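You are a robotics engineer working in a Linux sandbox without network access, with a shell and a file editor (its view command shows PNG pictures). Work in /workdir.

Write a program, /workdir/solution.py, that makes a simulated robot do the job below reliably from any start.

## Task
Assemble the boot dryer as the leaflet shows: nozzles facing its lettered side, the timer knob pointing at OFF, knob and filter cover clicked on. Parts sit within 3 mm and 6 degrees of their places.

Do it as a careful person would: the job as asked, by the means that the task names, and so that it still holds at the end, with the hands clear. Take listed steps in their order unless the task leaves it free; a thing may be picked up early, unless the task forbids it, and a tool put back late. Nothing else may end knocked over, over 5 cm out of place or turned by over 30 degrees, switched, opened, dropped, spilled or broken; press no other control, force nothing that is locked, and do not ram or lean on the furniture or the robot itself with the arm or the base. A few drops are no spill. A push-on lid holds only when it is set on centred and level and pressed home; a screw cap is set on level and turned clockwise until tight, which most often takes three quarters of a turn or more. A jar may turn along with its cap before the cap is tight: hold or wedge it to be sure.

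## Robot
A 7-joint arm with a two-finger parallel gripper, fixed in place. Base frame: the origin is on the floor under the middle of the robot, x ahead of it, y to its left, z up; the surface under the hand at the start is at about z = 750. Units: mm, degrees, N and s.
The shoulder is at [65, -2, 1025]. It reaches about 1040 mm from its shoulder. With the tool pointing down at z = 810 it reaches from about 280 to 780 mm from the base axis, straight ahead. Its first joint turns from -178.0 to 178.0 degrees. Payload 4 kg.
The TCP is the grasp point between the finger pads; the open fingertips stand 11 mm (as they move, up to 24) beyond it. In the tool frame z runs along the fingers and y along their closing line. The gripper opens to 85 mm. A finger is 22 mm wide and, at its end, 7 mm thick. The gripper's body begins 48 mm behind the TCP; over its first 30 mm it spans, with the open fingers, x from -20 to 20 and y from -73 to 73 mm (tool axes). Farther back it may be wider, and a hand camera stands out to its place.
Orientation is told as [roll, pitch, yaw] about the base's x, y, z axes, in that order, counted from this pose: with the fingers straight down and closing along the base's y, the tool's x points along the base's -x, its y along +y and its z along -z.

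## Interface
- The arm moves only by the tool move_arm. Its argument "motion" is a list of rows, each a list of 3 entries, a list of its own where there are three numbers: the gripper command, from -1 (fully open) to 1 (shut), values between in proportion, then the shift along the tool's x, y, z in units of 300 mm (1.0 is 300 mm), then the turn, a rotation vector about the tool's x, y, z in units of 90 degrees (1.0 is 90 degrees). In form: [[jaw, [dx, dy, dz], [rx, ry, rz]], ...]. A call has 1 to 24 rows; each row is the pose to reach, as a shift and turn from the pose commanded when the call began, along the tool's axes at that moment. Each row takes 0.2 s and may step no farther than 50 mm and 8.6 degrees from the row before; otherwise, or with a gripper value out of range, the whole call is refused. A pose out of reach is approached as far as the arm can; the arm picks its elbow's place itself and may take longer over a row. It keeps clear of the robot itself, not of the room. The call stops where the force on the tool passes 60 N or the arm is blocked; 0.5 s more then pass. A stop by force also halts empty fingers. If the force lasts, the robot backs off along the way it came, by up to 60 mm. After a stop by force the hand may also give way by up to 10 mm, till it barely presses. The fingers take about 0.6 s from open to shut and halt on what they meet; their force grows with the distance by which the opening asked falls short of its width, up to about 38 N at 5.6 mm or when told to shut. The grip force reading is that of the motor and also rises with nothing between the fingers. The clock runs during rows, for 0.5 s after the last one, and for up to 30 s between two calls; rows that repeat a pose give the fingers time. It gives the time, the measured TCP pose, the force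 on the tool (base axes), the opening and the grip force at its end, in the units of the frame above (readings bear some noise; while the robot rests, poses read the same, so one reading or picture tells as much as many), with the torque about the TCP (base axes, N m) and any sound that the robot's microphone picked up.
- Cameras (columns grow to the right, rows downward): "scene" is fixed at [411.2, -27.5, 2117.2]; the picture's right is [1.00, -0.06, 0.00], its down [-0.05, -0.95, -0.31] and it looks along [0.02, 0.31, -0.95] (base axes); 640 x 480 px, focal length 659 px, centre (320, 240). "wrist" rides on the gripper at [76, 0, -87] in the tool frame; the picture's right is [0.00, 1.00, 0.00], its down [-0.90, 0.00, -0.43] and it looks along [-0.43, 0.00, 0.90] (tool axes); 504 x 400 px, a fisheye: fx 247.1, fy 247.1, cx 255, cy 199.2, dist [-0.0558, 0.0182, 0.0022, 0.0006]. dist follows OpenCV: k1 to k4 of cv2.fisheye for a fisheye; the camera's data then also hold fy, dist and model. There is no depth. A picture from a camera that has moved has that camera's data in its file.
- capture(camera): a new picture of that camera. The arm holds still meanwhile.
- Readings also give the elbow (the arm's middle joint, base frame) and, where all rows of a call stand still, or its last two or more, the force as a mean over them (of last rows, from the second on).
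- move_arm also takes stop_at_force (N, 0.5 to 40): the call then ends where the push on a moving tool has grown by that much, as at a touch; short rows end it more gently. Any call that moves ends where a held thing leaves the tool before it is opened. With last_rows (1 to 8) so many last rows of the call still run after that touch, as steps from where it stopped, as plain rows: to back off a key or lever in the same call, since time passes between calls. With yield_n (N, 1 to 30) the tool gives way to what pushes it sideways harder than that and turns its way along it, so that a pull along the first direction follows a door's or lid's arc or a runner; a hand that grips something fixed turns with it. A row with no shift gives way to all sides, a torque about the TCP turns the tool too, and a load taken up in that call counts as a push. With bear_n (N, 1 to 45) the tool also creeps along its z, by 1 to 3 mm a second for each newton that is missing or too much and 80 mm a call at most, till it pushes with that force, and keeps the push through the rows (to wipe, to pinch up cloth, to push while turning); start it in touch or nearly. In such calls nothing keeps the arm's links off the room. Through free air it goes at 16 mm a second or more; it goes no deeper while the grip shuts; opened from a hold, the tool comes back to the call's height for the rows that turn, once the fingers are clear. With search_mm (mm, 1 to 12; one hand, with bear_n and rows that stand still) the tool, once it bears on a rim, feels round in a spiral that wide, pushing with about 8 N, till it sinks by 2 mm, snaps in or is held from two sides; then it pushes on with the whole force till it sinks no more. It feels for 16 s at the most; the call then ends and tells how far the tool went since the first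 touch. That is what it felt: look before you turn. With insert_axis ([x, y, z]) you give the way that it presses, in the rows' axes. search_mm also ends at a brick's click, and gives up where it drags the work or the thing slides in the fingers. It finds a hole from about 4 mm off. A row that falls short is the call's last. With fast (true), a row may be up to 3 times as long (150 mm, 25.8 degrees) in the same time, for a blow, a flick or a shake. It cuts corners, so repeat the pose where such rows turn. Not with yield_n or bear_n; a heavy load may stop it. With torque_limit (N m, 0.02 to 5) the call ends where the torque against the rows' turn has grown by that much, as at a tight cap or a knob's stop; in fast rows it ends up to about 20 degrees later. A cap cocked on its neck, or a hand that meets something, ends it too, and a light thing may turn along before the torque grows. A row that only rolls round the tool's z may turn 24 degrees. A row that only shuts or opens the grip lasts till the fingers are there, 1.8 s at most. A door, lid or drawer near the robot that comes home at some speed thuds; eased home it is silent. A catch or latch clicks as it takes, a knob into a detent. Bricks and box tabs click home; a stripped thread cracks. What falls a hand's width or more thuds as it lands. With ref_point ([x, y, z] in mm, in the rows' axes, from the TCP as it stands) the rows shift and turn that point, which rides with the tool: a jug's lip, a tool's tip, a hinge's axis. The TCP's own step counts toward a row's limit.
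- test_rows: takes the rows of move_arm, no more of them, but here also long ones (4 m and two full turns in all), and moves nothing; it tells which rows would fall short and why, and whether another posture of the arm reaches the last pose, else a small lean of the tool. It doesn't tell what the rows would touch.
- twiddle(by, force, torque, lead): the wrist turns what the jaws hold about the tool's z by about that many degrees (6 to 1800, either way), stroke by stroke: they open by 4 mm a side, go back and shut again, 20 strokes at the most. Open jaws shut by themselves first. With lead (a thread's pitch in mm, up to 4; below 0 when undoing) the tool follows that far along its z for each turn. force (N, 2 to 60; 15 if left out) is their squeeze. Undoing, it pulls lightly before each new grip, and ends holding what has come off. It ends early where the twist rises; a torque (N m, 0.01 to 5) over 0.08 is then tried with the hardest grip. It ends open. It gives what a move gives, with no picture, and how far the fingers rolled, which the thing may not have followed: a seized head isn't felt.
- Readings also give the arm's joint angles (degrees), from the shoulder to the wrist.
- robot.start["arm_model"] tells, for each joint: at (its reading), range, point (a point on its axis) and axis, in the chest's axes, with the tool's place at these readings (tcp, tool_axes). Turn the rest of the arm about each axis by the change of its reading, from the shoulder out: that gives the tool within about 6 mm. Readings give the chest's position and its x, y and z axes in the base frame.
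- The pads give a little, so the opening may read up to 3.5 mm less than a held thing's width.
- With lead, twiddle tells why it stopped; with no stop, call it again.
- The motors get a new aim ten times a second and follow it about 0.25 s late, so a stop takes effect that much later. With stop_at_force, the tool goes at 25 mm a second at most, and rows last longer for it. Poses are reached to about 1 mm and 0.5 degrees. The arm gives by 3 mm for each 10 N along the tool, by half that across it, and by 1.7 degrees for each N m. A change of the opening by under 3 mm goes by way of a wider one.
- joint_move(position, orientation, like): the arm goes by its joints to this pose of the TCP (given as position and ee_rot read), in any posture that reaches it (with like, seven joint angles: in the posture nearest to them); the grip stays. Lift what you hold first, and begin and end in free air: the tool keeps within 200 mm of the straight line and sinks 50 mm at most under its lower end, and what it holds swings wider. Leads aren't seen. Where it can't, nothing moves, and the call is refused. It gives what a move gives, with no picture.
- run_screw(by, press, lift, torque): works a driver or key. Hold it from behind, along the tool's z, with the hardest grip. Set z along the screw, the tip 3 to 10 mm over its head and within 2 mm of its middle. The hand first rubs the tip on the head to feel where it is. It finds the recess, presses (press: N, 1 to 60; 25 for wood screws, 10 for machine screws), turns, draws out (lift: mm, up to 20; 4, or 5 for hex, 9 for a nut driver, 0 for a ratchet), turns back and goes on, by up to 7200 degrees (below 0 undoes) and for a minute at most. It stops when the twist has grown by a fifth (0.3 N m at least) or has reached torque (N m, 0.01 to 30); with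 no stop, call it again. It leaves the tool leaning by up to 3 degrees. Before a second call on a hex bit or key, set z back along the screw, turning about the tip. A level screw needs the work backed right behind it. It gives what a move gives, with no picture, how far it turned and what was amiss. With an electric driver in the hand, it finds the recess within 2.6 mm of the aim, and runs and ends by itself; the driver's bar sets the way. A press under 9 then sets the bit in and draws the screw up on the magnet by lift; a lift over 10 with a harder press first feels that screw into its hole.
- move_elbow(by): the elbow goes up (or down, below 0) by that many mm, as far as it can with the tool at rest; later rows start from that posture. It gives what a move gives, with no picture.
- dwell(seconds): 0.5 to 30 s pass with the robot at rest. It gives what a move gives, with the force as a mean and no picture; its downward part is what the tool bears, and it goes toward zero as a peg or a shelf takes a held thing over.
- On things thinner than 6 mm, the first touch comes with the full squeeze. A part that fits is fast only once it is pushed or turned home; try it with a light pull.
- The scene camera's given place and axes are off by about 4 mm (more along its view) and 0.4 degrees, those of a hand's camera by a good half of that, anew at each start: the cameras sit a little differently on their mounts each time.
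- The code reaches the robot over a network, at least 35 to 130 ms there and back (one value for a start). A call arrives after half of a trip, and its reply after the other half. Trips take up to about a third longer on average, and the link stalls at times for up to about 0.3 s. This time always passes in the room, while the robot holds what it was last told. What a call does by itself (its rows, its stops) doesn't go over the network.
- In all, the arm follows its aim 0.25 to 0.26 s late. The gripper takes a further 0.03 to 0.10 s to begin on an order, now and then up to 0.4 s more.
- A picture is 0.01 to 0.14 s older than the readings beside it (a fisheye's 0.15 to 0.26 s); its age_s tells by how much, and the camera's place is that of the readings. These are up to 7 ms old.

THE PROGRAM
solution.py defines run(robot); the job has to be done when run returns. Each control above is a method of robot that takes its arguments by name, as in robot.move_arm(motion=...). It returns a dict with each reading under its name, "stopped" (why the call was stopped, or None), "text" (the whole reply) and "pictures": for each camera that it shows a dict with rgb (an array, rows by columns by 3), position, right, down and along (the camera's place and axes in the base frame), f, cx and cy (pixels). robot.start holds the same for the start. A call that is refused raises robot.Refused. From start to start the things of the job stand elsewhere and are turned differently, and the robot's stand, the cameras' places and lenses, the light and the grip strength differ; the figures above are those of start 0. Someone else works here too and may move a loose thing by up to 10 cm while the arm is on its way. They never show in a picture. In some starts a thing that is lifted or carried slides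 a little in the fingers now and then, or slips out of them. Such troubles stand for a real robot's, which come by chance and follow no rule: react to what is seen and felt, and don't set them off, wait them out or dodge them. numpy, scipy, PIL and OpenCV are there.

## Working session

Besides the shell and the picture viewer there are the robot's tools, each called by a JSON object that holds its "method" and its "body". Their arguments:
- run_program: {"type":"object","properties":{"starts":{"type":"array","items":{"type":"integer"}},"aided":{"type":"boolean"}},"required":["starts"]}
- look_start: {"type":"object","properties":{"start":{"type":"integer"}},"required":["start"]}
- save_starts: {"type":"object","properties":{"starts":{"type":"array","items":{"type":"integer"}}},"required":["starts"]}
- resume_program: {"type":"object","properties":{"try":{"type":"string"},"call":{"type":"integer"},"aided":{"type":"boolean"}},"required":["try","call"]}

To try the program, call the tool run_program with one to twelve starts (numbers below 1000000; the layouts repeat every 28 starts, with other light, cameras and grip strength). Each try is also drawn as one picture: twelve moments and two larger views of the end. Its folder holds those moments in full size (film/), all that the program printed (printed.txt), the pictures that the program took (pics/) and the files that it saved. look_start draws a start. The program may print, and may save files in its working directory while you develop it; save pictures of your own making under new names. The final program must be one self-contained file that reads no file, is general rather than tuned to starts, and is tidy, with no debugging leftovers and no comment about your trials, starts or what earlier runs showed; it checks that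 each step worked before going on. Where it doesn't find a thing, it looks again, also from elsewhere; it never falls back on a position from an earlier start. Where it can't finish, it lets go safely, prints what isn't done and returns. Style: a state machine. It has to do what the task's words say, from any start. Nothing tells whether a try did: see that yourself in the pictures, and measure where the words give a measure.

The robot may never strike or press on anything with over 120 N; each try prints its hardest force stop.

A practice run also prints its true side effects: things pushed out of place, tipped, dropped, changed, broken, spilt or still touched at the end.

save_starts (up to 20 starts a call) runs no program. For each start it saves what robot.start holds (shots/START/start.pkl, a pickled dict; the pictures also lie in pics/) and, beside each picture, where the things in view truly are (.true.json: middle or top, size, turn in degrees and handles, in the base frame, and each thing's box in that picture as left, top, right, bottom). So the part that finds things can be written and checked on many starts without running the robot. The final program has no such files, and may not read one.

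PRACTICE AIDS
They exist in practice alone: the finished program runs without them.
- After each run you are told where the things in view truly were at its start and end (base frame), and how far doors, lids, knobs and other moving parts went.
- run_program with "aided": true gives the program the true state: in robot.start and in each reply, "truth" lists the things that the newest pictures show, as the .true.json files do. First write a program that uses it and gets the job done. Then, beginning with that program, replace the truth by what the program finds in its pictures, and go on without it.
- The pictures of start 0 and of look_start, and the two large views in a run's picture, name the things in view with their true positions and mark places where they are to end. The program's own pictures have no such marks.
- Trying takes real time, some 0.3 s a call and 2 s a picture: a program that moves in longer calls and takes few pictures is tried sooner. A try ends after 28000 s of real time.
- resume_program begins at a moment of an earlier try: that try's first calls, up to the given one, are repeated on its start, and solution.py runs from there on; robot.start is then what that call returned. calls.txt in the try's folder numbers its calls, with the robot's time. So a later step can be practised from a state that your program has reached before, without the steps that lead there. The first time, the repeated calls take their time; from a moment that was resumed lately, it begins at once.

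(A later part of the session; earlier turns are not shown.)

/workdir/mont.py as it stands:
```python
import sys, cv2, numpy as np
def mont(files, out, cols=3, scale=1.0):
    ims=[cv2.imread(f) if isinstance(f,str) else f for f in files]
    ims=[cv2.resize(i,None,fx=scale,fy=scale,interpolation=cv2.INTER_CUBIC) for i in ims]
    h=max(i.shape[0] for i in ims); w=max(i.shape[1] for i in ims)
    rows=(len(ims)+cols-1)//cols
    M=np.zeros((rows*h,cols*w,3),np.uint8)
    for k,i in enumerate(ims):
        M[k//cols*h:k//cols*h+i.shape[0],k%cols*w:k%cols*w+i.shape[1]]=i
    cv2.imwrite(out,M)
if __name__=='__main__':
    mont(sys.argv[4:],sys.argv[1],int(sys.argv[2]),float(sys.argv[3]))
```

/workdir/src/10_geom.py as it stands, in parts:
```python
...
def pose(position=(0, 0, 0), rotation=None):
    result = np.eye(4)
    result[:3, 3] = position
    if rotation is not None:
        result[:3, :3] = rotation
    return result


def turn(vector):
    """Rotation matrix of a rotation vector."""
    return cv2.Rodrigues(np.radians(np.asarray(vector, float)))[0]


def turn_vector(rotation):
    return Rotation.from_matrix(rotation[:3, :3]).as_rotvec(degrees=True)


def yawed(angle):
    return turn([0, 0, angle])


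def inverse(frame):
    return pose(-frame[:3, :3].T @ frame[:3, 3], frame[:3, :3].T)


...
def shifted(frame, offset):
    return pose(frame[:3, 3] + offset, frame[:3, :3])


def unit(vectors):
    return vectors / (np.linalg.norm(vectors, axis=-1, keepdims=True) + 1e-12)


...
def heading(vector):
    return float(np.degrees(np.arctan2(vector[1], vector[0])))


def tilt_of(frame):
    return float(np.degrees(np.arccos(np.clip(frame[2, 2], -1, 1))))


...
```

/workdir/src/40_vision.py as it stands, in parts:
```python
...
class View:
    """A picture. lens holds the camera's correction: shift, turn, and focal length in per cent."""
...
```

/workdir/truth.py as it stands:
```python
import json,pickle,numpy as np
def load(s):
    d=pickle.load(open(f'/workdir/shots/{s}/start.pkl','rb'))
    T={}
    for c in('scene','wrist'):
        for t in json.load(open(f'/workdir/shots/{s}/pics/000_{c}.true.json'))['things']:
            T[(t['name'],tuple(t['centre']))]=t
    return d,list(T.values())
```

```bash
cd /workdir && python t1.py; ls start0/pics; cat shots/0/pics/000_scene.true.json | head -c 2500
```

```text
[[  0.     -0.903  -0.43   75.7  ]
 [  1.      0.      0.      0.   ]
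 [  0.     -0.43    0.903 -86.6  ]
 [  0.      0.      0.      1.   ]]
[438.01 453.97 752.92] 128.18 [-0.45 -0.97 -0.08 -0.05  0.01 -0.03 -0.02] (np.float64(0.9582831393013513), np.float64(3.9872122772148337)) 0.14898347854614258
[437.97 453.95 749.99] 128.05 [ 0.04 -2.05  2.27 -0.02 -0.09  0.06  0.08] (np.float64(0.9666284012441222), np.float64(4.000000001)) 0.2943434715270996
[438.03 453.96 749.23] 128.04 [-0.39 -2.51  2.91 -0.03 -0.04  0.11  0.14] (np.float64(0.9531546955509674), np.float64(3.978972799250882)) 0.42439746856689453
[438.01 453.89 749.66] 128.06 [-0.57 -2.44  2.73 -0.07  0.03  0.1   0.01] (np.float64(0.9537283810074955), np.float64(9.97633427682344)) 0.7240571975708008
filter held [-0.15 -0.19 40.36] 43.7 [ 0. -9. -0.] 0.76 [0.62 1.  ] 0.08 
filter hover [ 9.82  0.72 33.43] 43.7 [-1.6 -1.  -0. ] 0.83 [0.56 1.  ] 0.07 
cover held [ 6.60e-01 -1.00e-02  2.01e+01] 27.9 [ -0.4 -16.2   0. ] 0.56 [0.46 0.95] 0.08 
cover hover [ 6.36 -0.18 22.24] 27.9 [  1.4 -10.    0. ] 0.6 [0.33 1.  ] 0.08 
knob held [-1.69 -0.17 28.48] 27.4 [ 0.4 -3.2 -0. ] 0.82 [0.7 1. ] 0.05 89.51004099510834
knob hover [-2.1  -0.04 29.21] 27.4 [-0.  -3.4  0. ] 0.75 [0.63 1.  ] 0.05 90.23826512429059
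tube held [ -2.48  -0.31 100.28] 91 [ 0.1 -1.   0. ] 0.9 [0.82 0.94] 0.09 
tube hover [4.600e-01 2.000e-02 9.901e+01] 91 [-0.1  0.8  0. ] 0.85 [0.78 0.93] 0.09 
teal held [ 4.76 -0.59 48.11] 61 [ 1.1 -3.5 -0. ] 0.54 [0.35 0.71] 0.09 
teal hover [ 5.16  0.21 56.37] 61 [-0.3 -0.9  0. ] 0.66 [0.36 0.76] 0.09 
nozzle held [-3.700e-01 -4.000e-02  5.662e+01] 58.5 [-0.2  0.   0.9] 0.84 [0.67 0.92] 0.11 
nozzle hover [-1.600e-01 -1.000e-02  5.664e+01] 58.5 [-0.2  0.2  0.9] 0.81 [0.58 0.92] 0.1 
tube held [ 6.000e-02 -4.500e-01  9.147e+01] 91 [0.2 0.6 0. ] 0.84 [0.76 0.83] 0.09 
tube hover [ 0.41 -0.37 91.37] 91 [0.2 0.8 0. ] 0.86 [0.75 0.83] 0.1 
000_scene.json
000_scene.png
000_wrist.json
000_wrist.png
{"time_s": 0.0, "things": [{"name": "boot dryer base", "centre": [438.0, 453.0, 787.0], "size": [230.0, 150.0, 74.0], "yaw": 128.0, "tilt": 0, "foot_top_z": [750.0, 824.0], "box": [259, 161, 380, 282]}, {"name": "grey air tube", "centre": [250.0, 680.0, 798.0], "size": [38.0, 38.0, 96.0], "yaw": 147.0, "tilt": 0, "foot_top_z": [750.0, 846.0], "box": [218, 108, 240, 142]}, {"name": "orange nozzle", "centre": [159.0, 489.0, 792.0], "size": [42.0, 57.0, 83.0], "yaw": -135.0, "tilt": 0, "foot_top_z": [750.0, 833.0], "box": [170, 192, 193, 225]}, {"name": "grey air tube", "centre": [720.0, 314.0, 798.0], "size": [38.0, 38.0, 96.0], "yaw": -25.0, "tilt": 0, "foot_top_z": [750.0, 846.0], "box": [446, 259, 473, 286]}, {"name": "orange nozzle", "centre": [516.0, 101.0, 792.0], "size": [42.0, 57.0, 83.0], "yaw": 133.0, "tilt": 0, "foot_top_z": [750.0, 833.0], "box": [354, 365, 386, 398]}, {"name": "grey air tube", "centre": [260.0, 517.0, 798.0], "size": [38.0, 38.0, 96.0], "yaw": -61.0, "tilt": 0, "foot_top_z": [750.0, 846.0], "box": [224, 177, 245, 208]}, {"name": "teal extension tube",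 "centre": [103.0, 455.0, 783.0], "size": [38.0, 38.0, 66.0], "yaw": -38.0, "tilt": 0, "foot_top_z": [750.0, 816.0], "box": [151, 213, 174, 238]}, {"name": "orange nozzle", "centre": [198.0, 619.0, 792.0], "size": [42.0, 57.0, 83.0], "yaw": -129.0, "tilt": 0, "foot_top_z": [750.0, 833.0]}, {"name": "grey air tube", "centre": [618.0, 363.0, 798.0], "size": [38.0, 38.0, 96.0], "yaw": -145.0, "tilt": 0, "foot_top_z": [750.0, 846.0], "box": [396, 238, 420, 266]}, {"name": "teal extension tube", "centre": [317.0, 317.0, 783.0], "size": [38.0, 38.0, 66.0], "yaw": 34.0, "tilt": 0, "foot_top_z": [750.0, 816.0], "box": [254, 271, 274, 295]}, {"name": "orange nozzle", "centre": [544.0, 180.0, 792.0], "size": [42.0, 57.0, 83.0], "yaw": -146.0, "tilt": 0, "foot_top_z": [750.0, 833.0], "box": [365, 324, 391, 358]}, {"name": "black odour filter", "centre": [286.0, 412.0, 767.0], "size": [40.0, 40.0, 34.0], "yaw": -24.0, "tilt": 0, "foot_top_z": [750.0, 784.0], "box": [239, 233, 259, 255]}, {"name": "blue filter cover", "centre": [421.0, 186.0, 762.0], "size": [57.0, 57.0, 24.0], "yaw": -1.0, "tilt": 0, "foot_top_z": [750.0, 774.0], "box": [304, 331, 332, 360]}, {"name": "red timer knob", "centre": [236.0, 317.0, 759.0], "size": [32.0, 32.0, 19.0], "yaw": -126.0, "tilt": 0, "foot_top_z": [750.0, 769.0], "box": [220, 281, 235, 297]}]}
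```

View /workdir/v/a.png

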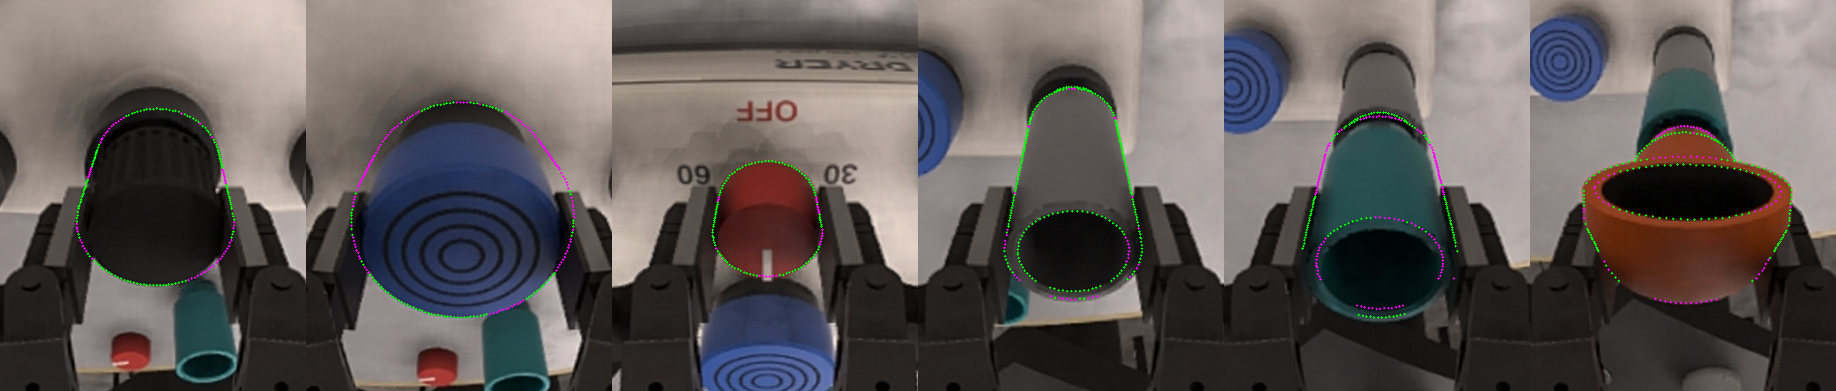

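View /workdir/start0/pics/000_scene.png

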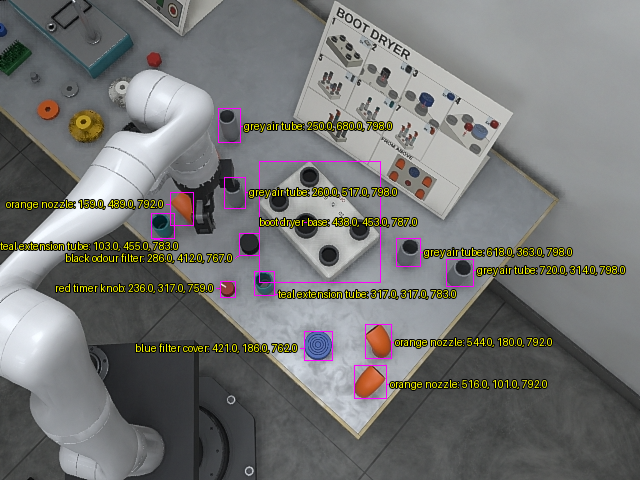

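```bash
cd /workdir && python -c "
from truth import *
d,T=load(0)
print(d['arm_model']); print([k for k in d])
for s in range(28):
    d,T=load(s); p=np.array(d['position']); b=[t for t in T if 'base' in t['name']]
    az=lambda p:np.degrees(np.arctan2(p[1],p[0]-62)); r=lambda p:np.hypot(p[0]-62,p[1])
    A=[az(t['centre']) for t in T]; R=[r(t['centre']) for t in T]
    m=d['arm_model']; j=m['joints'] if 'joints' in m else m
    print(s,'tool az %.0f r %.0f z %.0f'%(az(p),r(p),p[2]),d['ee_rot'],'J',np.round(d['joint angles']).astype(int).tolist(),'base az %.0f r %.0f yaw-az %.0f'%(az(b[0]['centre']),r(b[0]['centre']),(b[0]['yaw']-az(b[0]['centre'])+180)%360-180) if b else None,'parts az %.0f..%.0f r %.0f..%.0f'%(min(A),max(A),min(R),max(R)),len(T),'chest z',d['chest position'][2])
"
```

```text
{'at': [71.66, 16.08, 10.73, 79.08, -2.96, 85.12, 118.93], 'range': [[-175.0, 175.0], [-126.0, 126.0], [-175.0, 175.0], [2.0, 145.0], [-175.0, 175.0], [-117.0, 117.0], [-175.0, 175.0]], 'point': [[60.0, 0.0, -128.4], [65.1, -1.7, 0.0], [89.5, 51.6, 202.2], [102.2, 110.0, 404.0], [197.0, 294.8, 385.9], [247.9, 387.3, 376.9], [247.8, 387.4, 209.4]], 'axis': [[0.0, 0.0, 1.0], [-0.9492, 0.3147, 0.0], [-0.0871, -0.2629, -0.9609], [-0.8763, 0.4789, -0.0516], [-0.4817, -0.8722, 0.0852], [-0.8754, 0.4835, 0.0], [0.0, 0.0001, 1.0]], 'slides': [False, False, False, False, False, False, False], 'tcp': [247.8, 387.3, 67.4], 'tool_axes': [[-1.0, -0.0004, 0.0], [-0.0004, 1.0, -0.0001], [0.0, -0.0001, -1.0]]}
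['stopped', 'text', 'clock', 'position', 'ee_rot', 'wrist_force', 'wrist_torque', 'width', 'gripper_force', 'joint angles', 'elbow', 'chest position', 'chest axes', 'pictures', 'arm_model']
0 tool az 64 r 430 z 1092 [0.0, 0.0, 0.0] J [72, 16, 11, 79, -3, 85, 119] base az 50 r 589 yaw-az 78 parts az 13..85 r 362..729 14 chest z 1024.8
1 tool az 76 r 420 z 1077 [0.0, 0.0, 0.0] J [76, 15, 0, 83, 0, 82, 104] base az 60 r 576 yaw-az -56 parts az 31..112 r 381..793 15 chest z 1025.0
2 tool az 20 r 401 z 1026 [0.0, 0.0, 0.0] J [-22, 25, -61, 92, 22, 76, 138] base az 29 r 543 yaw-az -158 parts az -0..71 r 316..780 14 chest z 1024.8
3 tool az 79 r 405 z 1103 [0.0, 0.0, 0.0] J [76, 13, -3, 82, 1, 86, 101] base az 66 r 563 yaw-az -112 parts az 33..93 r 361..798 14 chest z 1024.9
4 tool az 27 r 368 z 1091 [0.0, 0.0, 0.0] J [-7, 11, -41, 88, 8, 83, 145] base az 50 r 614 yaw-az -95 parts az 26..87 r 383..759 14 chest z 1025.1
5 tool az -4 r 379 z 1081 [0.0, 0.0, 0.0] J [119, -40, 79, 91, 40, 97, 141] base az 53 r 612 yaw-az -102 parts az 11..88 r 360..688 14 chest z 1024.8
6 tool az 93 r 445 z 1091 [0.0, 0.0, 0.0] J [93, 18, 2, 76, 0, 86, 88] base az 58 r 574 yaw-az -105 parts az 24..95 r 375..768 15 chest z 1024.8
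7 tool az 22 r 489 z 1089 [0.0, -0.1, 0.0] J [0, 30, -40, 66, 18, 90, 144] base az 60 r 683 yaw-az -118 parts az 26..85 r 436..743 14 chest z 1024.8
8 tool az 30 r 405 z 1110 [0.0, 0.0, 0.0] J [10, 15, -27, 79, 7, 88, 143] base az 65 r 587 yaw-az -113 parts az 34..91 r 393..710 14 chest z 1024.9
9 tool az 68 r 348 z 1119 [0.0, 0.0, 0.0] J [67, 5, 0, 88, 0, 87, 113] base az 32 r 548 yaw-az 118 parts az -2..81 r 294..819 15 chest z 1024.9
10 tool az 83 r 364 z 1117 [0.0, 0.0, 0.0] J [82, 7, 0, 86, 0, 87, 98] base az 48 r 685 yaw-az -99 parts az 27..76 r 443..813 14 chest z 1024.9
11 tool az 86 r 451 z 1044 [0.0, 0.0, 0.0] J [85, 20, 0, 82, 0, 78, 94] base az 55 r 539 yaw-az -100 parts az 22..95 r 368..744 15 chest z 1024.8
12 tool az -25 r 487 z 1033 [0.0, -0.1, 0.0] J [0, 28, 40, 77, -18, 81, -140] base az 13 r 645 yaw-az -107 parts az -23..39 r 423..825 14 chest z 1024.8
13 tool az 31 r 489 z 1019 [0.0, 0.0, 0.0] J [14, 29, -26, 77, 12, 77, 140] base az 56 r 578 yaw-az -101 parts az 26..90 r 370..764 14 chest z 1025.0
14 tool az 56 r 422 z 1048 [0.0, 0.0, 0.0] J [54, 16, -2, 87, 0, 77, 124] base az 55 r 684 yaw-az -97 parts az 31..81 r 453..800 14 chest z 1024.8
15 tool az 39 r 411 z 1116 [0.0, 0.0, 0.0] J [35, 14, -5, 78, 1, 88, 140] base az 24 r 546 yaw-az -74 parts az -14..71 r 295..699 15 chest z 1024.8
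16 tool az 35 r 408 z 1113 [0.0, 0.0, 0.0] J [24, 14, -14, 79, 3, 88, 142] base az 52 r 591 yaw-az -90 parts az 20..89 r 335..792 14 chest z 1024.8
17 tool az 71 r 447 z 1042 [0.0, 0.0, 0.0] J [70, 20, -1, 83, 0, 77, 109] base az 55 r 681 yaw-az -113 parts az 25..78 r 440..941 14 chest z 1025.0
18 tool az 63 r 428 z 1066 [0.0, 0.0, 0.0] J [60, 17, -3, 83, 1, 80, 117] base az 70 r 625 yaw-az -115 parts az 38..98 r 399..802 14 chest z 1024.9
19 tool az 60 r 425 z 1050 [0.0, 0.0, 0.0] J [58, 17, -2, 86, 1, 77, 120] base az 59 r 486 yaw-az -103 parts az 28..92 r 343..819 15 chest z 1024.9
20 tool az 35 r 492 z 1013 [0.1, 0.0, 0.0] J [26, 28, -14, 77, 7, 76, 140] base az 61 r 708 yaw-az -105 parts az 35..93 r 405..708 14 chest z 1024.9
21 tool az -8 r 398 z 1093 [0.0, -0.1, -0.1] J [120, -43, 78, 86, 43, 101, 144] base az -52 r 612 yaw-az -38 parts az -75..-2 r 301..895 16 chest z 1025.0
22 tool az 40 r 488 z 1089 [0.0, 0.0, 0.0] J [38, 25, -2, 67, 1, 88, 140] base az 58 r 563 yaw-az -101 parts az 28..89 r 388..748 14 chest z 1024.8
23 tool az 84 r 457 z 1060 [0.0, 0.0, 0.0] J [85, 20, 2, 79, -1, 81, 97] base az 66 r 646 yaw-az -95 parts az 32..94 r 365..812 14 chest z 1024.9
24 tool az 5 r 398 z 1018 [0.0, -0.1, -0.1] J [131, -41, 88, 97, 41, 86, 133] base az 47 r 569 yaw-az -10 parts az 10..89 r 330..695 14 chest z 1024.8
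25 tool az 83 r 364 z 1080 [0.0, 0.0, 0.0] J [82, 7, 0, 92, 0, 80, 97] base az 54 r 603 yaw-az -114 parts az 17..82 r 381..719 14 chest z 1024.8
26 tool az 40 r 411 z 1093 [0.0, 0.0, 0.0] J [29, 14, -15, 82, 4, 84, 136] base az 59 r 634 yaw-az -106 parts az 27..87 r 370..879 14 chest z 1024.9
27 tool az -103 r 385 z 1103 [0.0, 0.0, 0.0] J [-102, 10, 1, 85, 0, 85, -77] base az -75 r 581 yaw-az -50 parts az -104..-43 r 254..789 14 chest z 1024.8
```

```bash
cd /workdir && cat > src/60_arm.py <<'EOF'
# ----------------------------------------------------------------------------
# The arm: what it reaches, and the calls that move it.
# ----------------------------------------------------------------------------

CAMERA_OUTWARD = TOOL_DOWN @ yawed(180)
ROW_SHIFT, ROW_TURN, MOST_ROWS = 45.0, 8.0, 24


class Reach:
    """The arm as shoulder, elbow and wrist, with the elbow up."""

    def __init__(self, start):
        model = start["arm_model"]
        points = np.array(model["point"], float)
        self.shoulder = np.array(start["chest position"]) + (*points[0, :2], points[1, 2])
        self.upper, self.fore = np.linalg.norm(points[[3, 5]] - points[[1, 3]], axis=1)
        self.hand = np.linalg.norm(model["tcp"] - points[5])
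        self.longest = self.upper + self.fore - 6
        self.ranges = np.array(model["range"], float) + (3, -3)
        self.ranges[4:] = (-100, 100), (10, self.ranges[5, 1]), self.ranges[6] + (5, -5)

    def wrist(self, tool):
        return tool[:3, 3] - self.hand * tool[:3, 2]

    def posture(self, tool):
        """Joint angles and the elbow's place for a tool pose; None if it is out of reach."""
        span = self.wrist(tool) - self.shoulder
        length = np.linalg.norm(span)
        if not self.upper - self.fore < length < self.longest:
            return None
        raised = np.arccos((self.upper ** 2 + length ** 2 - self.fore ** 2) / (2 * self.upper * length))
        bend = np.degrees(np.arccos((length ** 2 - self.upper ** 2 - self.fore ** 2) / (2 * self.upper * self.fore)))
        swing, pitch = heading(span), np.degrees(np.arccos(span[2] / length) - raised)
        hand = (yawed(swing) @ turn([0, pitch + bend, 0])).T @ tool[:3, :3]
        joints = np.array([swing, pitch, 0, bend, -heading(hand[:, 2]), tilt_of(hand), heading(hand[2])])
        if np.any(joints < self.ranges[:, 0]) or np.any(joints > self.ranges[:, 1]):
            return None
        return joints, self.shoulder + yawed(swing) @ turn([0, pitch, 0]) @ UP * self.upper

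    def drawn_in(self, tool):
        """The pose, moved level towards or away from the shoulder until the wrist can be there."""
        span = self.wrist(tool) - self.shoulder
        radius = np.hypot(*span[:2])
        farthest = np.sqrt(max((self.longest - 4) ** 2 - span[2] ** 2, 0))
        return shifted(tool, np.r_[span[:2], 0] * (min(max(radius, 230), farthest) / radius - 1))

    def polar(self, tool):
        """Bearing, distance and height from the shoulder; lean (sideways, outward) and twist."""
        span = tool[:3, 3] - self.shoulder
        local = yawed(-heading(span)) @ tool[:3, :3]
        axis = unit(np.cross(-UP, local[:, 2])) * (180 - tilt_of(local))
        twist = heading(turn(-axis) @ local[:, 0])
        return np.array([heading(span), np.hypot(*span[:2]), tool[2, 3], axis[0], -axis[1], twist])

    def from_polar(self, bearing, distance, height, sideways=0.0, outward=0.0, twist=0.0):
        position = np.r_[self.shoulder[:2], height] + yawed(bearing) @ (distance, 0, 0)
        return pose(position, yawed(bearing) @ turn([sideways, -outward, 0]) @ yawed(twist) @ CAMERA_OUTWARD)

    def sweep(self, start, goal):
        """Poses from start to goal that go round the shoulder and never wind the wrist past its stop."""
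        first, last = self.polar(start), self.polar(goal)
        bearing, distance, height, sideways, outward, twist = last - first
        shift = np.linalg.norm([np.radians(bearing) * max(first[1], last[1]), distance, height])
        angle = np.linalg.norm([sideways, outward, bearing + twist])
        steps = int(max(shift / (ROW_SHIFT - 5), angle / (ROW_TURN - 1))) + 1
        between = np.linspace(first, last, steps + 1)[1:-1]
        return [self.drawn_in(self.from_polar(*values)) for values in between] + [goal]


def straight(start, goal, step=ROW_SHIFT):
    """Evenly spaced poses after start, up to goal."""
    shift, angle = goal[:3, 3] - start[:3, 3], turn_vector(start[:3, :3].T @ goal[:3, :3])
    steps = int(max(np.linalg.norm(shift) / step, np.linalg.norm(angle) / ROW_TURN)) + 1
    return [pose(start[:3, 3] + shift * k / steps, start[:3, :3] @ turn(angle * k / steps))
            for k in range(1, steps + 1)]


def backed_off(tool, distance):
    return shifted(tool, -distance * tool[:3, 2])


class Arm:
    """Moves the robot. Poses are in the frame in which the wrist camera's place is given."""

    def __init__(self, robot):
        self.robot, self.reading = robot, robot.start
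        self.reach = Reach(robot.start)
        self.lens = np.zeros(7)
        self.offset = np.zeros(3)
        self.jaw = -1.0

    @property
    def tool(self):
        rotation = Rotation.from_euler("xyz", self.reading["ee_rot"], degrees=True).as_matrix() @ TOOL_DOWN
        return pose(self.reading["position"] + self.offset, rotation)

    @property
    def opening(self):
        return self.reading["width"]

    @property
    def push(self):
        """The force with which the surroundings hold the tool up."""
        return self.reading["wrist_force"][2]

    def heard(self, *sounds):
        lines = [line for line in self.reading["text"].splitlines() if line.startswith("heard")]
        return any(sound in line for line in lines for sound in sounds)

    def look(self):
        view = View(self.robot.capture(camera="wrist")["pictures"]["wrist"], self.lens, self.opening)
        self.offset = view.tool[:3, 3] - self.reading["position"]
        return view

    def send(self, poses, **options):
        back = inverse(self.tool)
        rows = [[self.jaw, ((back @ p)[:3, 3] / 300).tolist(), (turn_vector(back @ p) / 90).tolist()] for p in poses]
        self.reading = self.robot.move_arm(motion=rows, **options)
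        return not self.reading["stopped"]

    def follow(self, path, step=ROW_SHIFT, **options):
        """Go through the poses and come to rest. False if the arm was stopped or fell short."""
        path = list(path)
        while path:
            rows = []
            while path and len(rows) < MOST_ROWS - 2:
                leg = straight(rows[-1] if rows else self.tool, path[0], step)
                room = MOST_ROWS - 2 - len(rows)
                rows += leg[:room]
                if len(leg) <= room:
                    path.pop(0)
            if not self.send(rows + rows[-1:] * 2, **options):
                return False
            miss = inverse(self.tool) @ rows[-1]
            if np.linalg.norm(miss[:3, 3]) > 12 or np.linalg.norm(turn_vector(miss)) > 4:
                return False
        return True

    def set_opening(self, opening):
        """Takes effect with the next move."""
        self.jaw = float(np.clip(1 - 2 * opening / FULL_OPENING, -1, 1))

    def grip(self, opening, at=None):
        self.set_opening(opening)
        return self.send([self.tool if at is None else at] * 5)

    def jump(self, goal):
        """Go by the joints, into the elbow-up posture."""
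        posture = self.reach.posture(goal)
        if posture is None:
            return False
        angles = Rotation.from_matrix(goal[:3, :3] @ TOOL_DOWN).as_euler("xyz", degrees=True)
        try:
            self.reading = self.robot.joint_move(position=(goal[:3, 3] - self.offset).tolist(),
                                                 orientation=angles.tolist(), like=posture[0].tolist())
        except self.robot.Refused:
            return False
        return not self.reading["stopped"]


EOF
cat > t2.py <<'EOF'
import glob
for f in ['10_geom','20_mesh','30_kit','40_vision','60_arm']: exec(open(f'/workdir/src/{f}.py').read())
from truth import load
for s in (1,6,9,27,19):
    d,T=load(s); R=Reach(d); tool=pose(d['position'],Rotation.from_euler('xyz',d['ee_rot'],degrees=True).as_matrix()@TOOL_DOWN)
    print(np.round(R.posture(tool)[0]),d['joint angles'],R.posture(tool)[1].round(),d['elbow'],R.polar(tool).round(1),np.abs(R.from_polar(*R.polar(tool))-tool).max())
import pickle
for l in pickle.load(open('data_a.pkl','rb'))[:10]:
    d=l['read']; tool=pose(d['position'],Rotation.from_euler('xyz',d['ee_rot'],degrees=True).as_matrix()@TOOL_DOWN)
    p=R.posture(tool); print(p and np.round(p[0]),d['joint angles'],R.polar(tool).round(1),np.abs(R.from_polar(*R.polar(tool))-tool).max().round(6))
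EOF
python t2.py
```

```text
[ 76.  15.   0.  83.  -0.  82. 104.] [76.1, 15.1, 0.5, 83.0, -0.1, 81.9, 104.4] [  87.  106. 1431.] [92.2, 103.7, 1432.1] [  76.   420.7 1077.4    0.     0.   104. ] 5.684341886080802e-14
[92. 18.  0. 76. -0. 86. 88.] [93.2, 18.1, 1.6, 76.3, -0.5, 85.6, 88.3] [  55.  131. 1425.] [58.0, 129.1, 1424.4] [  92.3  444.4 1091.     0.     0.    87.7] 5.684341886080802e-14
[ 67.   5.   0.  88.  -0.  87. 113.] [67.0, 4.8, -0.2, 88.0, 0.0, 87.2, 112.8] [  73.   32. 1444.] [79.5, 29.0, 1444.1] [  67.4  349.  1119.4    0.     0.   112.6] 1.1102230246251565e-16
[-102.   10.    0.   85.   -0.   85.  -78.] [-101.8, 9.7, 0.9, 85.1, -0.1, 85.2, -77.3] [  45.  -69. 1439.] [39.8, -66.2, 1443.3] [-102.3  384.4 1103.3    0.     0.   -77.7] 3.552713678800501e-14
[ 59.  16.   0.  86.  -0.  77. 121.] [57.5, 16.6, -2.5, 86.0, 0.7, 77.4, 120.0] [ 121.  103. 1428.] [128.7, 95.6, 1430.2] [  59.5  426.2 1050.     0.     0.   120.5] 5.684341886080802e-14
[50. 40.  0. 61. -0. 79. -5.] [50.6, 40.2, 1.1, 61.1, -0.7, 78.9, -4.8] [ 5.030e+01  5.788e+02  9.755e+02  0.000e+00 -2.000e-01 -5.400e+00] 0.0
[50. 41.  0. 73. -0. 66. -5.] [50.5, 40.8, 0.6, 73.2, -0.4, 66.2, -5.0] [ 5.030e+01  5.612e+02  9.060e+02  0.000e+00 -2.000e-01 -5.400e+00] 0.0
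[ 53.  44.   0.  64.  -0.  71. -98.] [67.0, 46.3, 30.8, 65.1, -22.7, 74.2, -83.3] [ 5.270e+01  5.921e+02  9.159e+02  1.000e-01  0.000e+00 -9.780e+01] 0.0
[48. 44.  0. 65.  0. 71. 87.] [23.6, 56.1, -59.7, 64.1, 46.4, 82.2, 59.8] [ 4.760e+01  5.877e+02  9.174e+02 -0.000e+00  1.000e-01  8.740e+01] 0.0
[  51.   45.    0.   57.    0.   78. -141.] [68.4, 48.7, 41.4, 58.0, -29.9, 82.8, -123.9] [ 5.130e+01  6.045e+02  9.465e+02 -0.000e+00 -2.000e-01 -1.412e+02] 0.0
[ 49.  45.   0.  58.  -0.  77. 131.] [25.6, 59.0, -67.8, 56.6, 52.4, 90.8, 103.6] [ 4.880e+01  6.016e+02  9.462e+02  1.000e-01 -1.000e-01  1.311e+02] 0.0
[ 53.  25.   0. 112.  11.  18. -18.] [35.4, 27.3, -23.6, 111.3, 40.2, 23.0, -44.0] [ 50.8 522.2 896.1  -2.7  25.   -5.9] 0.0
[ 55.  29.   0.  93.  13.  41. 146.] [18.6, 46.4, -66.6, 91.4, 63.9, 64.1, 109.7] [ 50.9 568.  936.1  -6.9  18.7 159.2] 0.0
[ 34.  44.   0.  67. -26.  73. -75.] [52.9, 47.6, 39.7, 68.5, -51.8, 85.4, -60.4] [ 46.9 584.9 933.6  24.7   2.9 -96.8] 0.0
[66. 48.  0. 59. 24. 81. 69.] [49.2, 54.2, -41.7, 58.1, 53.8, 92.8, 54.1] [ 53.5 591.1 933.  -24.9  -1.6  86.5] 0.0
```

```bash
cd /workdir && mkdir -p exp && cat > exp/collect.py <<'EOF'
import pickle
def run(robot):
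    arm=Arm(robot); R=arm.reach; log=[]; truth={}
    def note(tr):
        for t in (tr.get('things',tr) if isinstance(tr,dict) else tr):
            truth[(t['name'],tuple(t['centre']))]=t
    def shot(tag):
        c=robot.capture(camera='wrist'); note(c['truth'])
        log.append(dict(tag=tag,pic=c['pictures']['wrist'],read={k:v for k,v in arm.reading.items() if k not in('pictures','truth')},truth=c['truth']))
    note(robot.start['truth'])
    t=arm.tool; print(arm.follow([shifted(t,(0,0,max(0,1130-t[2,3])))]))
    b0=R.polar(arm.tool)[0]
    print(arm.jump(R.from_polar(b0,450,1110,0,30,0)),arm.reading['joint angles']); shot('first')
    base=[t for t in truth.values() if 'base' in t['name']][0]
    b,r=R.polar(pose(base['centre'],TOOL_DOWN))[:2]
    d=np.degrees(1/r)
    for tag,p in [('A',(b,r-150,1060,0,25,0)),('T+',(b,r-80,1060,0,15,100)),('L1',(b+200*d,r-120,1060,0,25,0)),('L2',(b+360*d,min(r-60,520),1060,0,30,0)),('L3',(b+250*d,330,1060,0,15,0)),
                  ('R3',(b-250*d,330,1060,0,15,0)),('R2',(b-360*d,min(r-60,520),1060,0,30,0)),('R1',(b-200*d,r-120,1060,0,25,0)),('T-',(b,r-80,1060,0,15,-100))]:
        g=R.drawn_in(R.from_polar(*p)); ok=arm.follow(R.sweep(arm.tool,g)); shot(tag)
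        j=R.posture(g); dj=np.abs(j[0]-arm.reading['joint angles']).max() if j else None
        if not ok or dj is None or dj>8: print(tag,ok,arm.reading['stopped'],dj,arm.reading['joint angles'])
    pickle.dump(dict(log=log,truth=list(truth.values()),start={k:v for k,v in robot.start.items()}),open('survey.pkl','wb'))
EOF
cat src/{10,20,30,40,60}_*.py exp/collect.py > solution.py; python -c "
import pickle;L=pickle.load(open('data_a.pkl','rb'));print(type(L[0]['truth']),str(L[0]['truth'])[:300])"
```

```text
<class 'list'> [{'name': 'boot dryer base', 'centre': [438.0, 453.0, 787.0], 'size': [230.0, 150.0, 74.0], 'yaw': 128.0, 'tilt': 0, 'foot_top_z': [750.0, 824.0]}, {'name': 'grey air tube', 'centre': [250.0, 680.0, 798.0], 'size': [38.0, 38.0, 96.0], 'yaw': 147.0, 'tilt': 0, 'foot_top_z': [750.0, 846.0]}, {'name': 
```

{"method": "run_program", "body": {"starts": [5,21], "aided": true}}

```text
start 5: the program ran to its end; ended at 35 s after 21 calls; force stops 0; side effects: none; picture: runs/010_start5/film.png
truly, at the start (base frame, mm): boot dryer base middle [432.0, 488.0, 787.0], turned -49.0 degrees; grey air tube middle [328.0, 634.0, 798.0], turned -63.0 degrees; orange nozzle middle [147.0, 414.0, 792.0], turned 21.0 degrees; grey air tube middle [598.0, 294.0, 798.0], turned -143.0 degrees; orange nozzle middle [473.0, 129.0, 792.0], turned 38.0 degrees; grey air tube middle [83.0, 536.0, 798.0], turned 114.0 degrees; teal extension tube middle [197.0, 346.0, 783.0], turned 56.0 degrees; orange nozzle middle [157.0, 578.0, 792.0], turned -165.0 degrees; grey air tube middle [545.0, 97.0, 798.0], turned -124.0 degrees; teal extension tube middle [499.0, 235.0, 783.0], turned -88.0 degrees; orange nozzle middle [602.0, 204.0, 792.0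], turned 141.0 degrees; black odour filter middle [332.0, 343.0, 767.0], turned -32.0 degrees; blue filter cover middle [271.0, 293.0, 762.0], turned -21.0 degrees; red timer knob middle [350.0, 268.0, 759.0], turned -128.0 degrees
truly, at the end (base frame, mm): boot dryer base middle [432.0, 488.0, 787.0], turned -49.0 degrees; grey air tube middle [328.0, 634.0, 798.0], turned -63.0 degrees; orange nozzle middle [147.0, 414.0, 792.0], turned 21.0 degrees; grey air tube middle [598.0, 294.0, 798.0], turned -143.0 degrees; orange nozzle middle [473.0, 129.0, 792.0], turned 38.0 degrees; grey air tube middle [83.0, 536.0, 798.0], turned 114.0 degrees; teal extension tube middle [197.0, 346.0, 783.0], turned 56.0 degrees; orange nozzle middle [157.0, 578.0, 792.0], turned -165.0 degrees; grey air tube middle [545.0, 97.0, 798.0], turned -124.0 degrees; teal extension tube middle [499.0, 235.0, 783.0], turned -88.0 degrees; orange nozzle middle [602.0, 204.0, 792.0], turned 141.0 degrees; black odour filter middle [332.0, 343.0, 767.0], turned -32.0 degrees; blue filter cover middle [271.0, 293.0, 762.0], turned -21.0 degrees; red timer knob middle [350.0, 268.0, 759.0], turned -128.0 degrees; leaflet middle [619.0, 663.0, 883.0], turned -41.0 degrees
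True
True [5.7, -1.8, 9.6, 104.1, 0.9, 47.8, -0.8]
A True None 19.4 [34.8, 5.4, -19.4, 104.2, 3.1, 45.4, -2.3]
T+ True None 35.2 [29.7, 23.9, -35.2, 80.1, 17.1, 65.7, 86.7]
L1 True None 24.2 [50.8, 10.3, -24.2, 98.8, 7.2, 46.9, -6.2]
L2 True None 30.2 [61.0, 11.8, -30.2, 100.5, 11.4, 39.3, -9.8]
L3 True None 28.815567390959487 [47.2, -7.5, -24.4, 111.9, -4.7, 60.1, 6.2]

start 21: the program ran to its end; ended at 35 s after 21 calls; force stops 0; side effects: none; picture: runs/010_start21/film.png
truly, at the start (base frame, mm): boot dryer base middle [441.0, -480.0, 787.0], turned -90.0 degrees; grey air tube middle [362.0, -138.0, 798.0], turned 86.0 degrees; orange nozzle middle [264.0, -300.0, 792.0], turned 78.0 degrees; grey air tube middle [235.0, -468.0, 798.0], turned 1.0 degrees; orange nozzle middle [399.0, -679.0, 792.0], turned 62.0 degrees; grey air tube middle [567.0, -431.0, 798.0], turned 106.0 degrees; teal extension tube middle [650.0, -277.0, 783.0], turned -45.0 degrees; orange nozzle middle [313.0, -222.0, 792.0], turned -87.0 degrees; grey air tube middle [489.0, -787.0, 798.0], turned -109.0 degrees; teal extension tube middle [324.0, -591.0, 783.0], turned -25.0 degrees; orange nozzle middle [299.0, -749.0, 792.0], turned 140.0 degrees; black odour filter middle [242.0, -405.0, 767.0], turned -102.0 degrees; blue filter cover middle [241.0, -652.0, 762.0], turned -107.0 degrees; red timer knob middle [291.0, -471.0, 759.0], turned 92.0 degrees; blue spacer middle [475.0, -15.0, 759.0], turned -113.0 degrees; black brush middle [360.0, -45.0, 766.0], turned -113.0 degrees
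truly, at the end (base frame, mm): boot dryer base middle [441.0, -480.0, 787.0], turned -90.0 degrees; grey air tube middle [362.0, -138.0, 798.0], turned 86.0 degrees; orange nozzle middle [264.0, -300.0, 792.0], turned 78.0 degrees; grey air tube middle [235.0, -468.0, 798.0], turned 1.0 degrees; orange nozzle middle [399.0, -679.0, 792.0], turned 62.0 degrees; grey air tube middle [567.0, -431.0, 798.0], turned 106.0 degrees; teal extension tube middle [650.0, -277.0, 783.0], turned -45.0 degrees; orange nozzle middle [313.0, -222.0, 792.0], turned -87.0 degrees; grey air tube middle [489.0, -787.0, 798.0], turned -109.0 degrees; teal extension tube middle [324.0, -591.0, 783.0], turned -25.0 degrees; orange nozzle middle [299.0, -749.0, 792.0], turned 140.0 degrees; black odour filter middle [242.0, -405.0, 767.0], turned -102.0 degrees; blue filter cover middle [241.0, -652.0, 762.0], turned -107.0 degrees; red timer knob middle [291.0, -471.0, 759.0], turned 92.0 degrees; leaflet middle [724.0, -538.0, 883.0], turned -88.0 degrees
True
True [3.3, -1.9, 11.0, 104.3, 0.6, 47.6, 0.0]
A True None 33.3 [-21.5, 4.3, 33.3, 105.8, -5.0, 45.7, 5.3]
T+ True None 17.0 [-39.9, 20.3, 17.0, 81.4, -7.3, 64.3, 105.6]
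L1 True None 26.0 [-11.0, 8.8, 26.0, 100.5, -7.1, 46.8, 6.8]
L2 True None 18.6 [-2.4, 9.4, 18.6, 102.0, -6.5, 39.0, 6.1]
L3 True None 23.276983105927023 [-4.9, -8.3, 20.1, 112.9, 4.3, 60.0, -4.7]
R3 True None 51.62981278288987 [-23.3, -11.8, 42.6, 113.7, 11.6, 60.7, -13.0]
R2 True None 56.0 [-39.9, 12.8, 56.0, 102.5, -21.8, 41.9, 20.0]
R1 True None 51.1 [-28.1, 11.0, 51.1, 100.7, -15.3, 48.1, 14.5]
T- True None 66.9 [-11.2, 29.7, 66.9, 82.6, -33.9, 72.0, -72.7]
```

```bash
cd /workdir && sed -i 's/        if not ok or dj is None or dj>8: print/        if not ok: print/' exp/collect.py && cat src/{10,20,30,40,60}_*.py exp/collect.py > solution.py; python - <<'EOF'
import pickle
from mont import mont
D=pickle.load(open('runs/010_start21/survey.pkl','rb'))
mont([l['pic']['rgb'][:,:,::-1].copy() for l in D['log']],'v/a.png',4,0.9)
EOF
```

```text
(no output)
```

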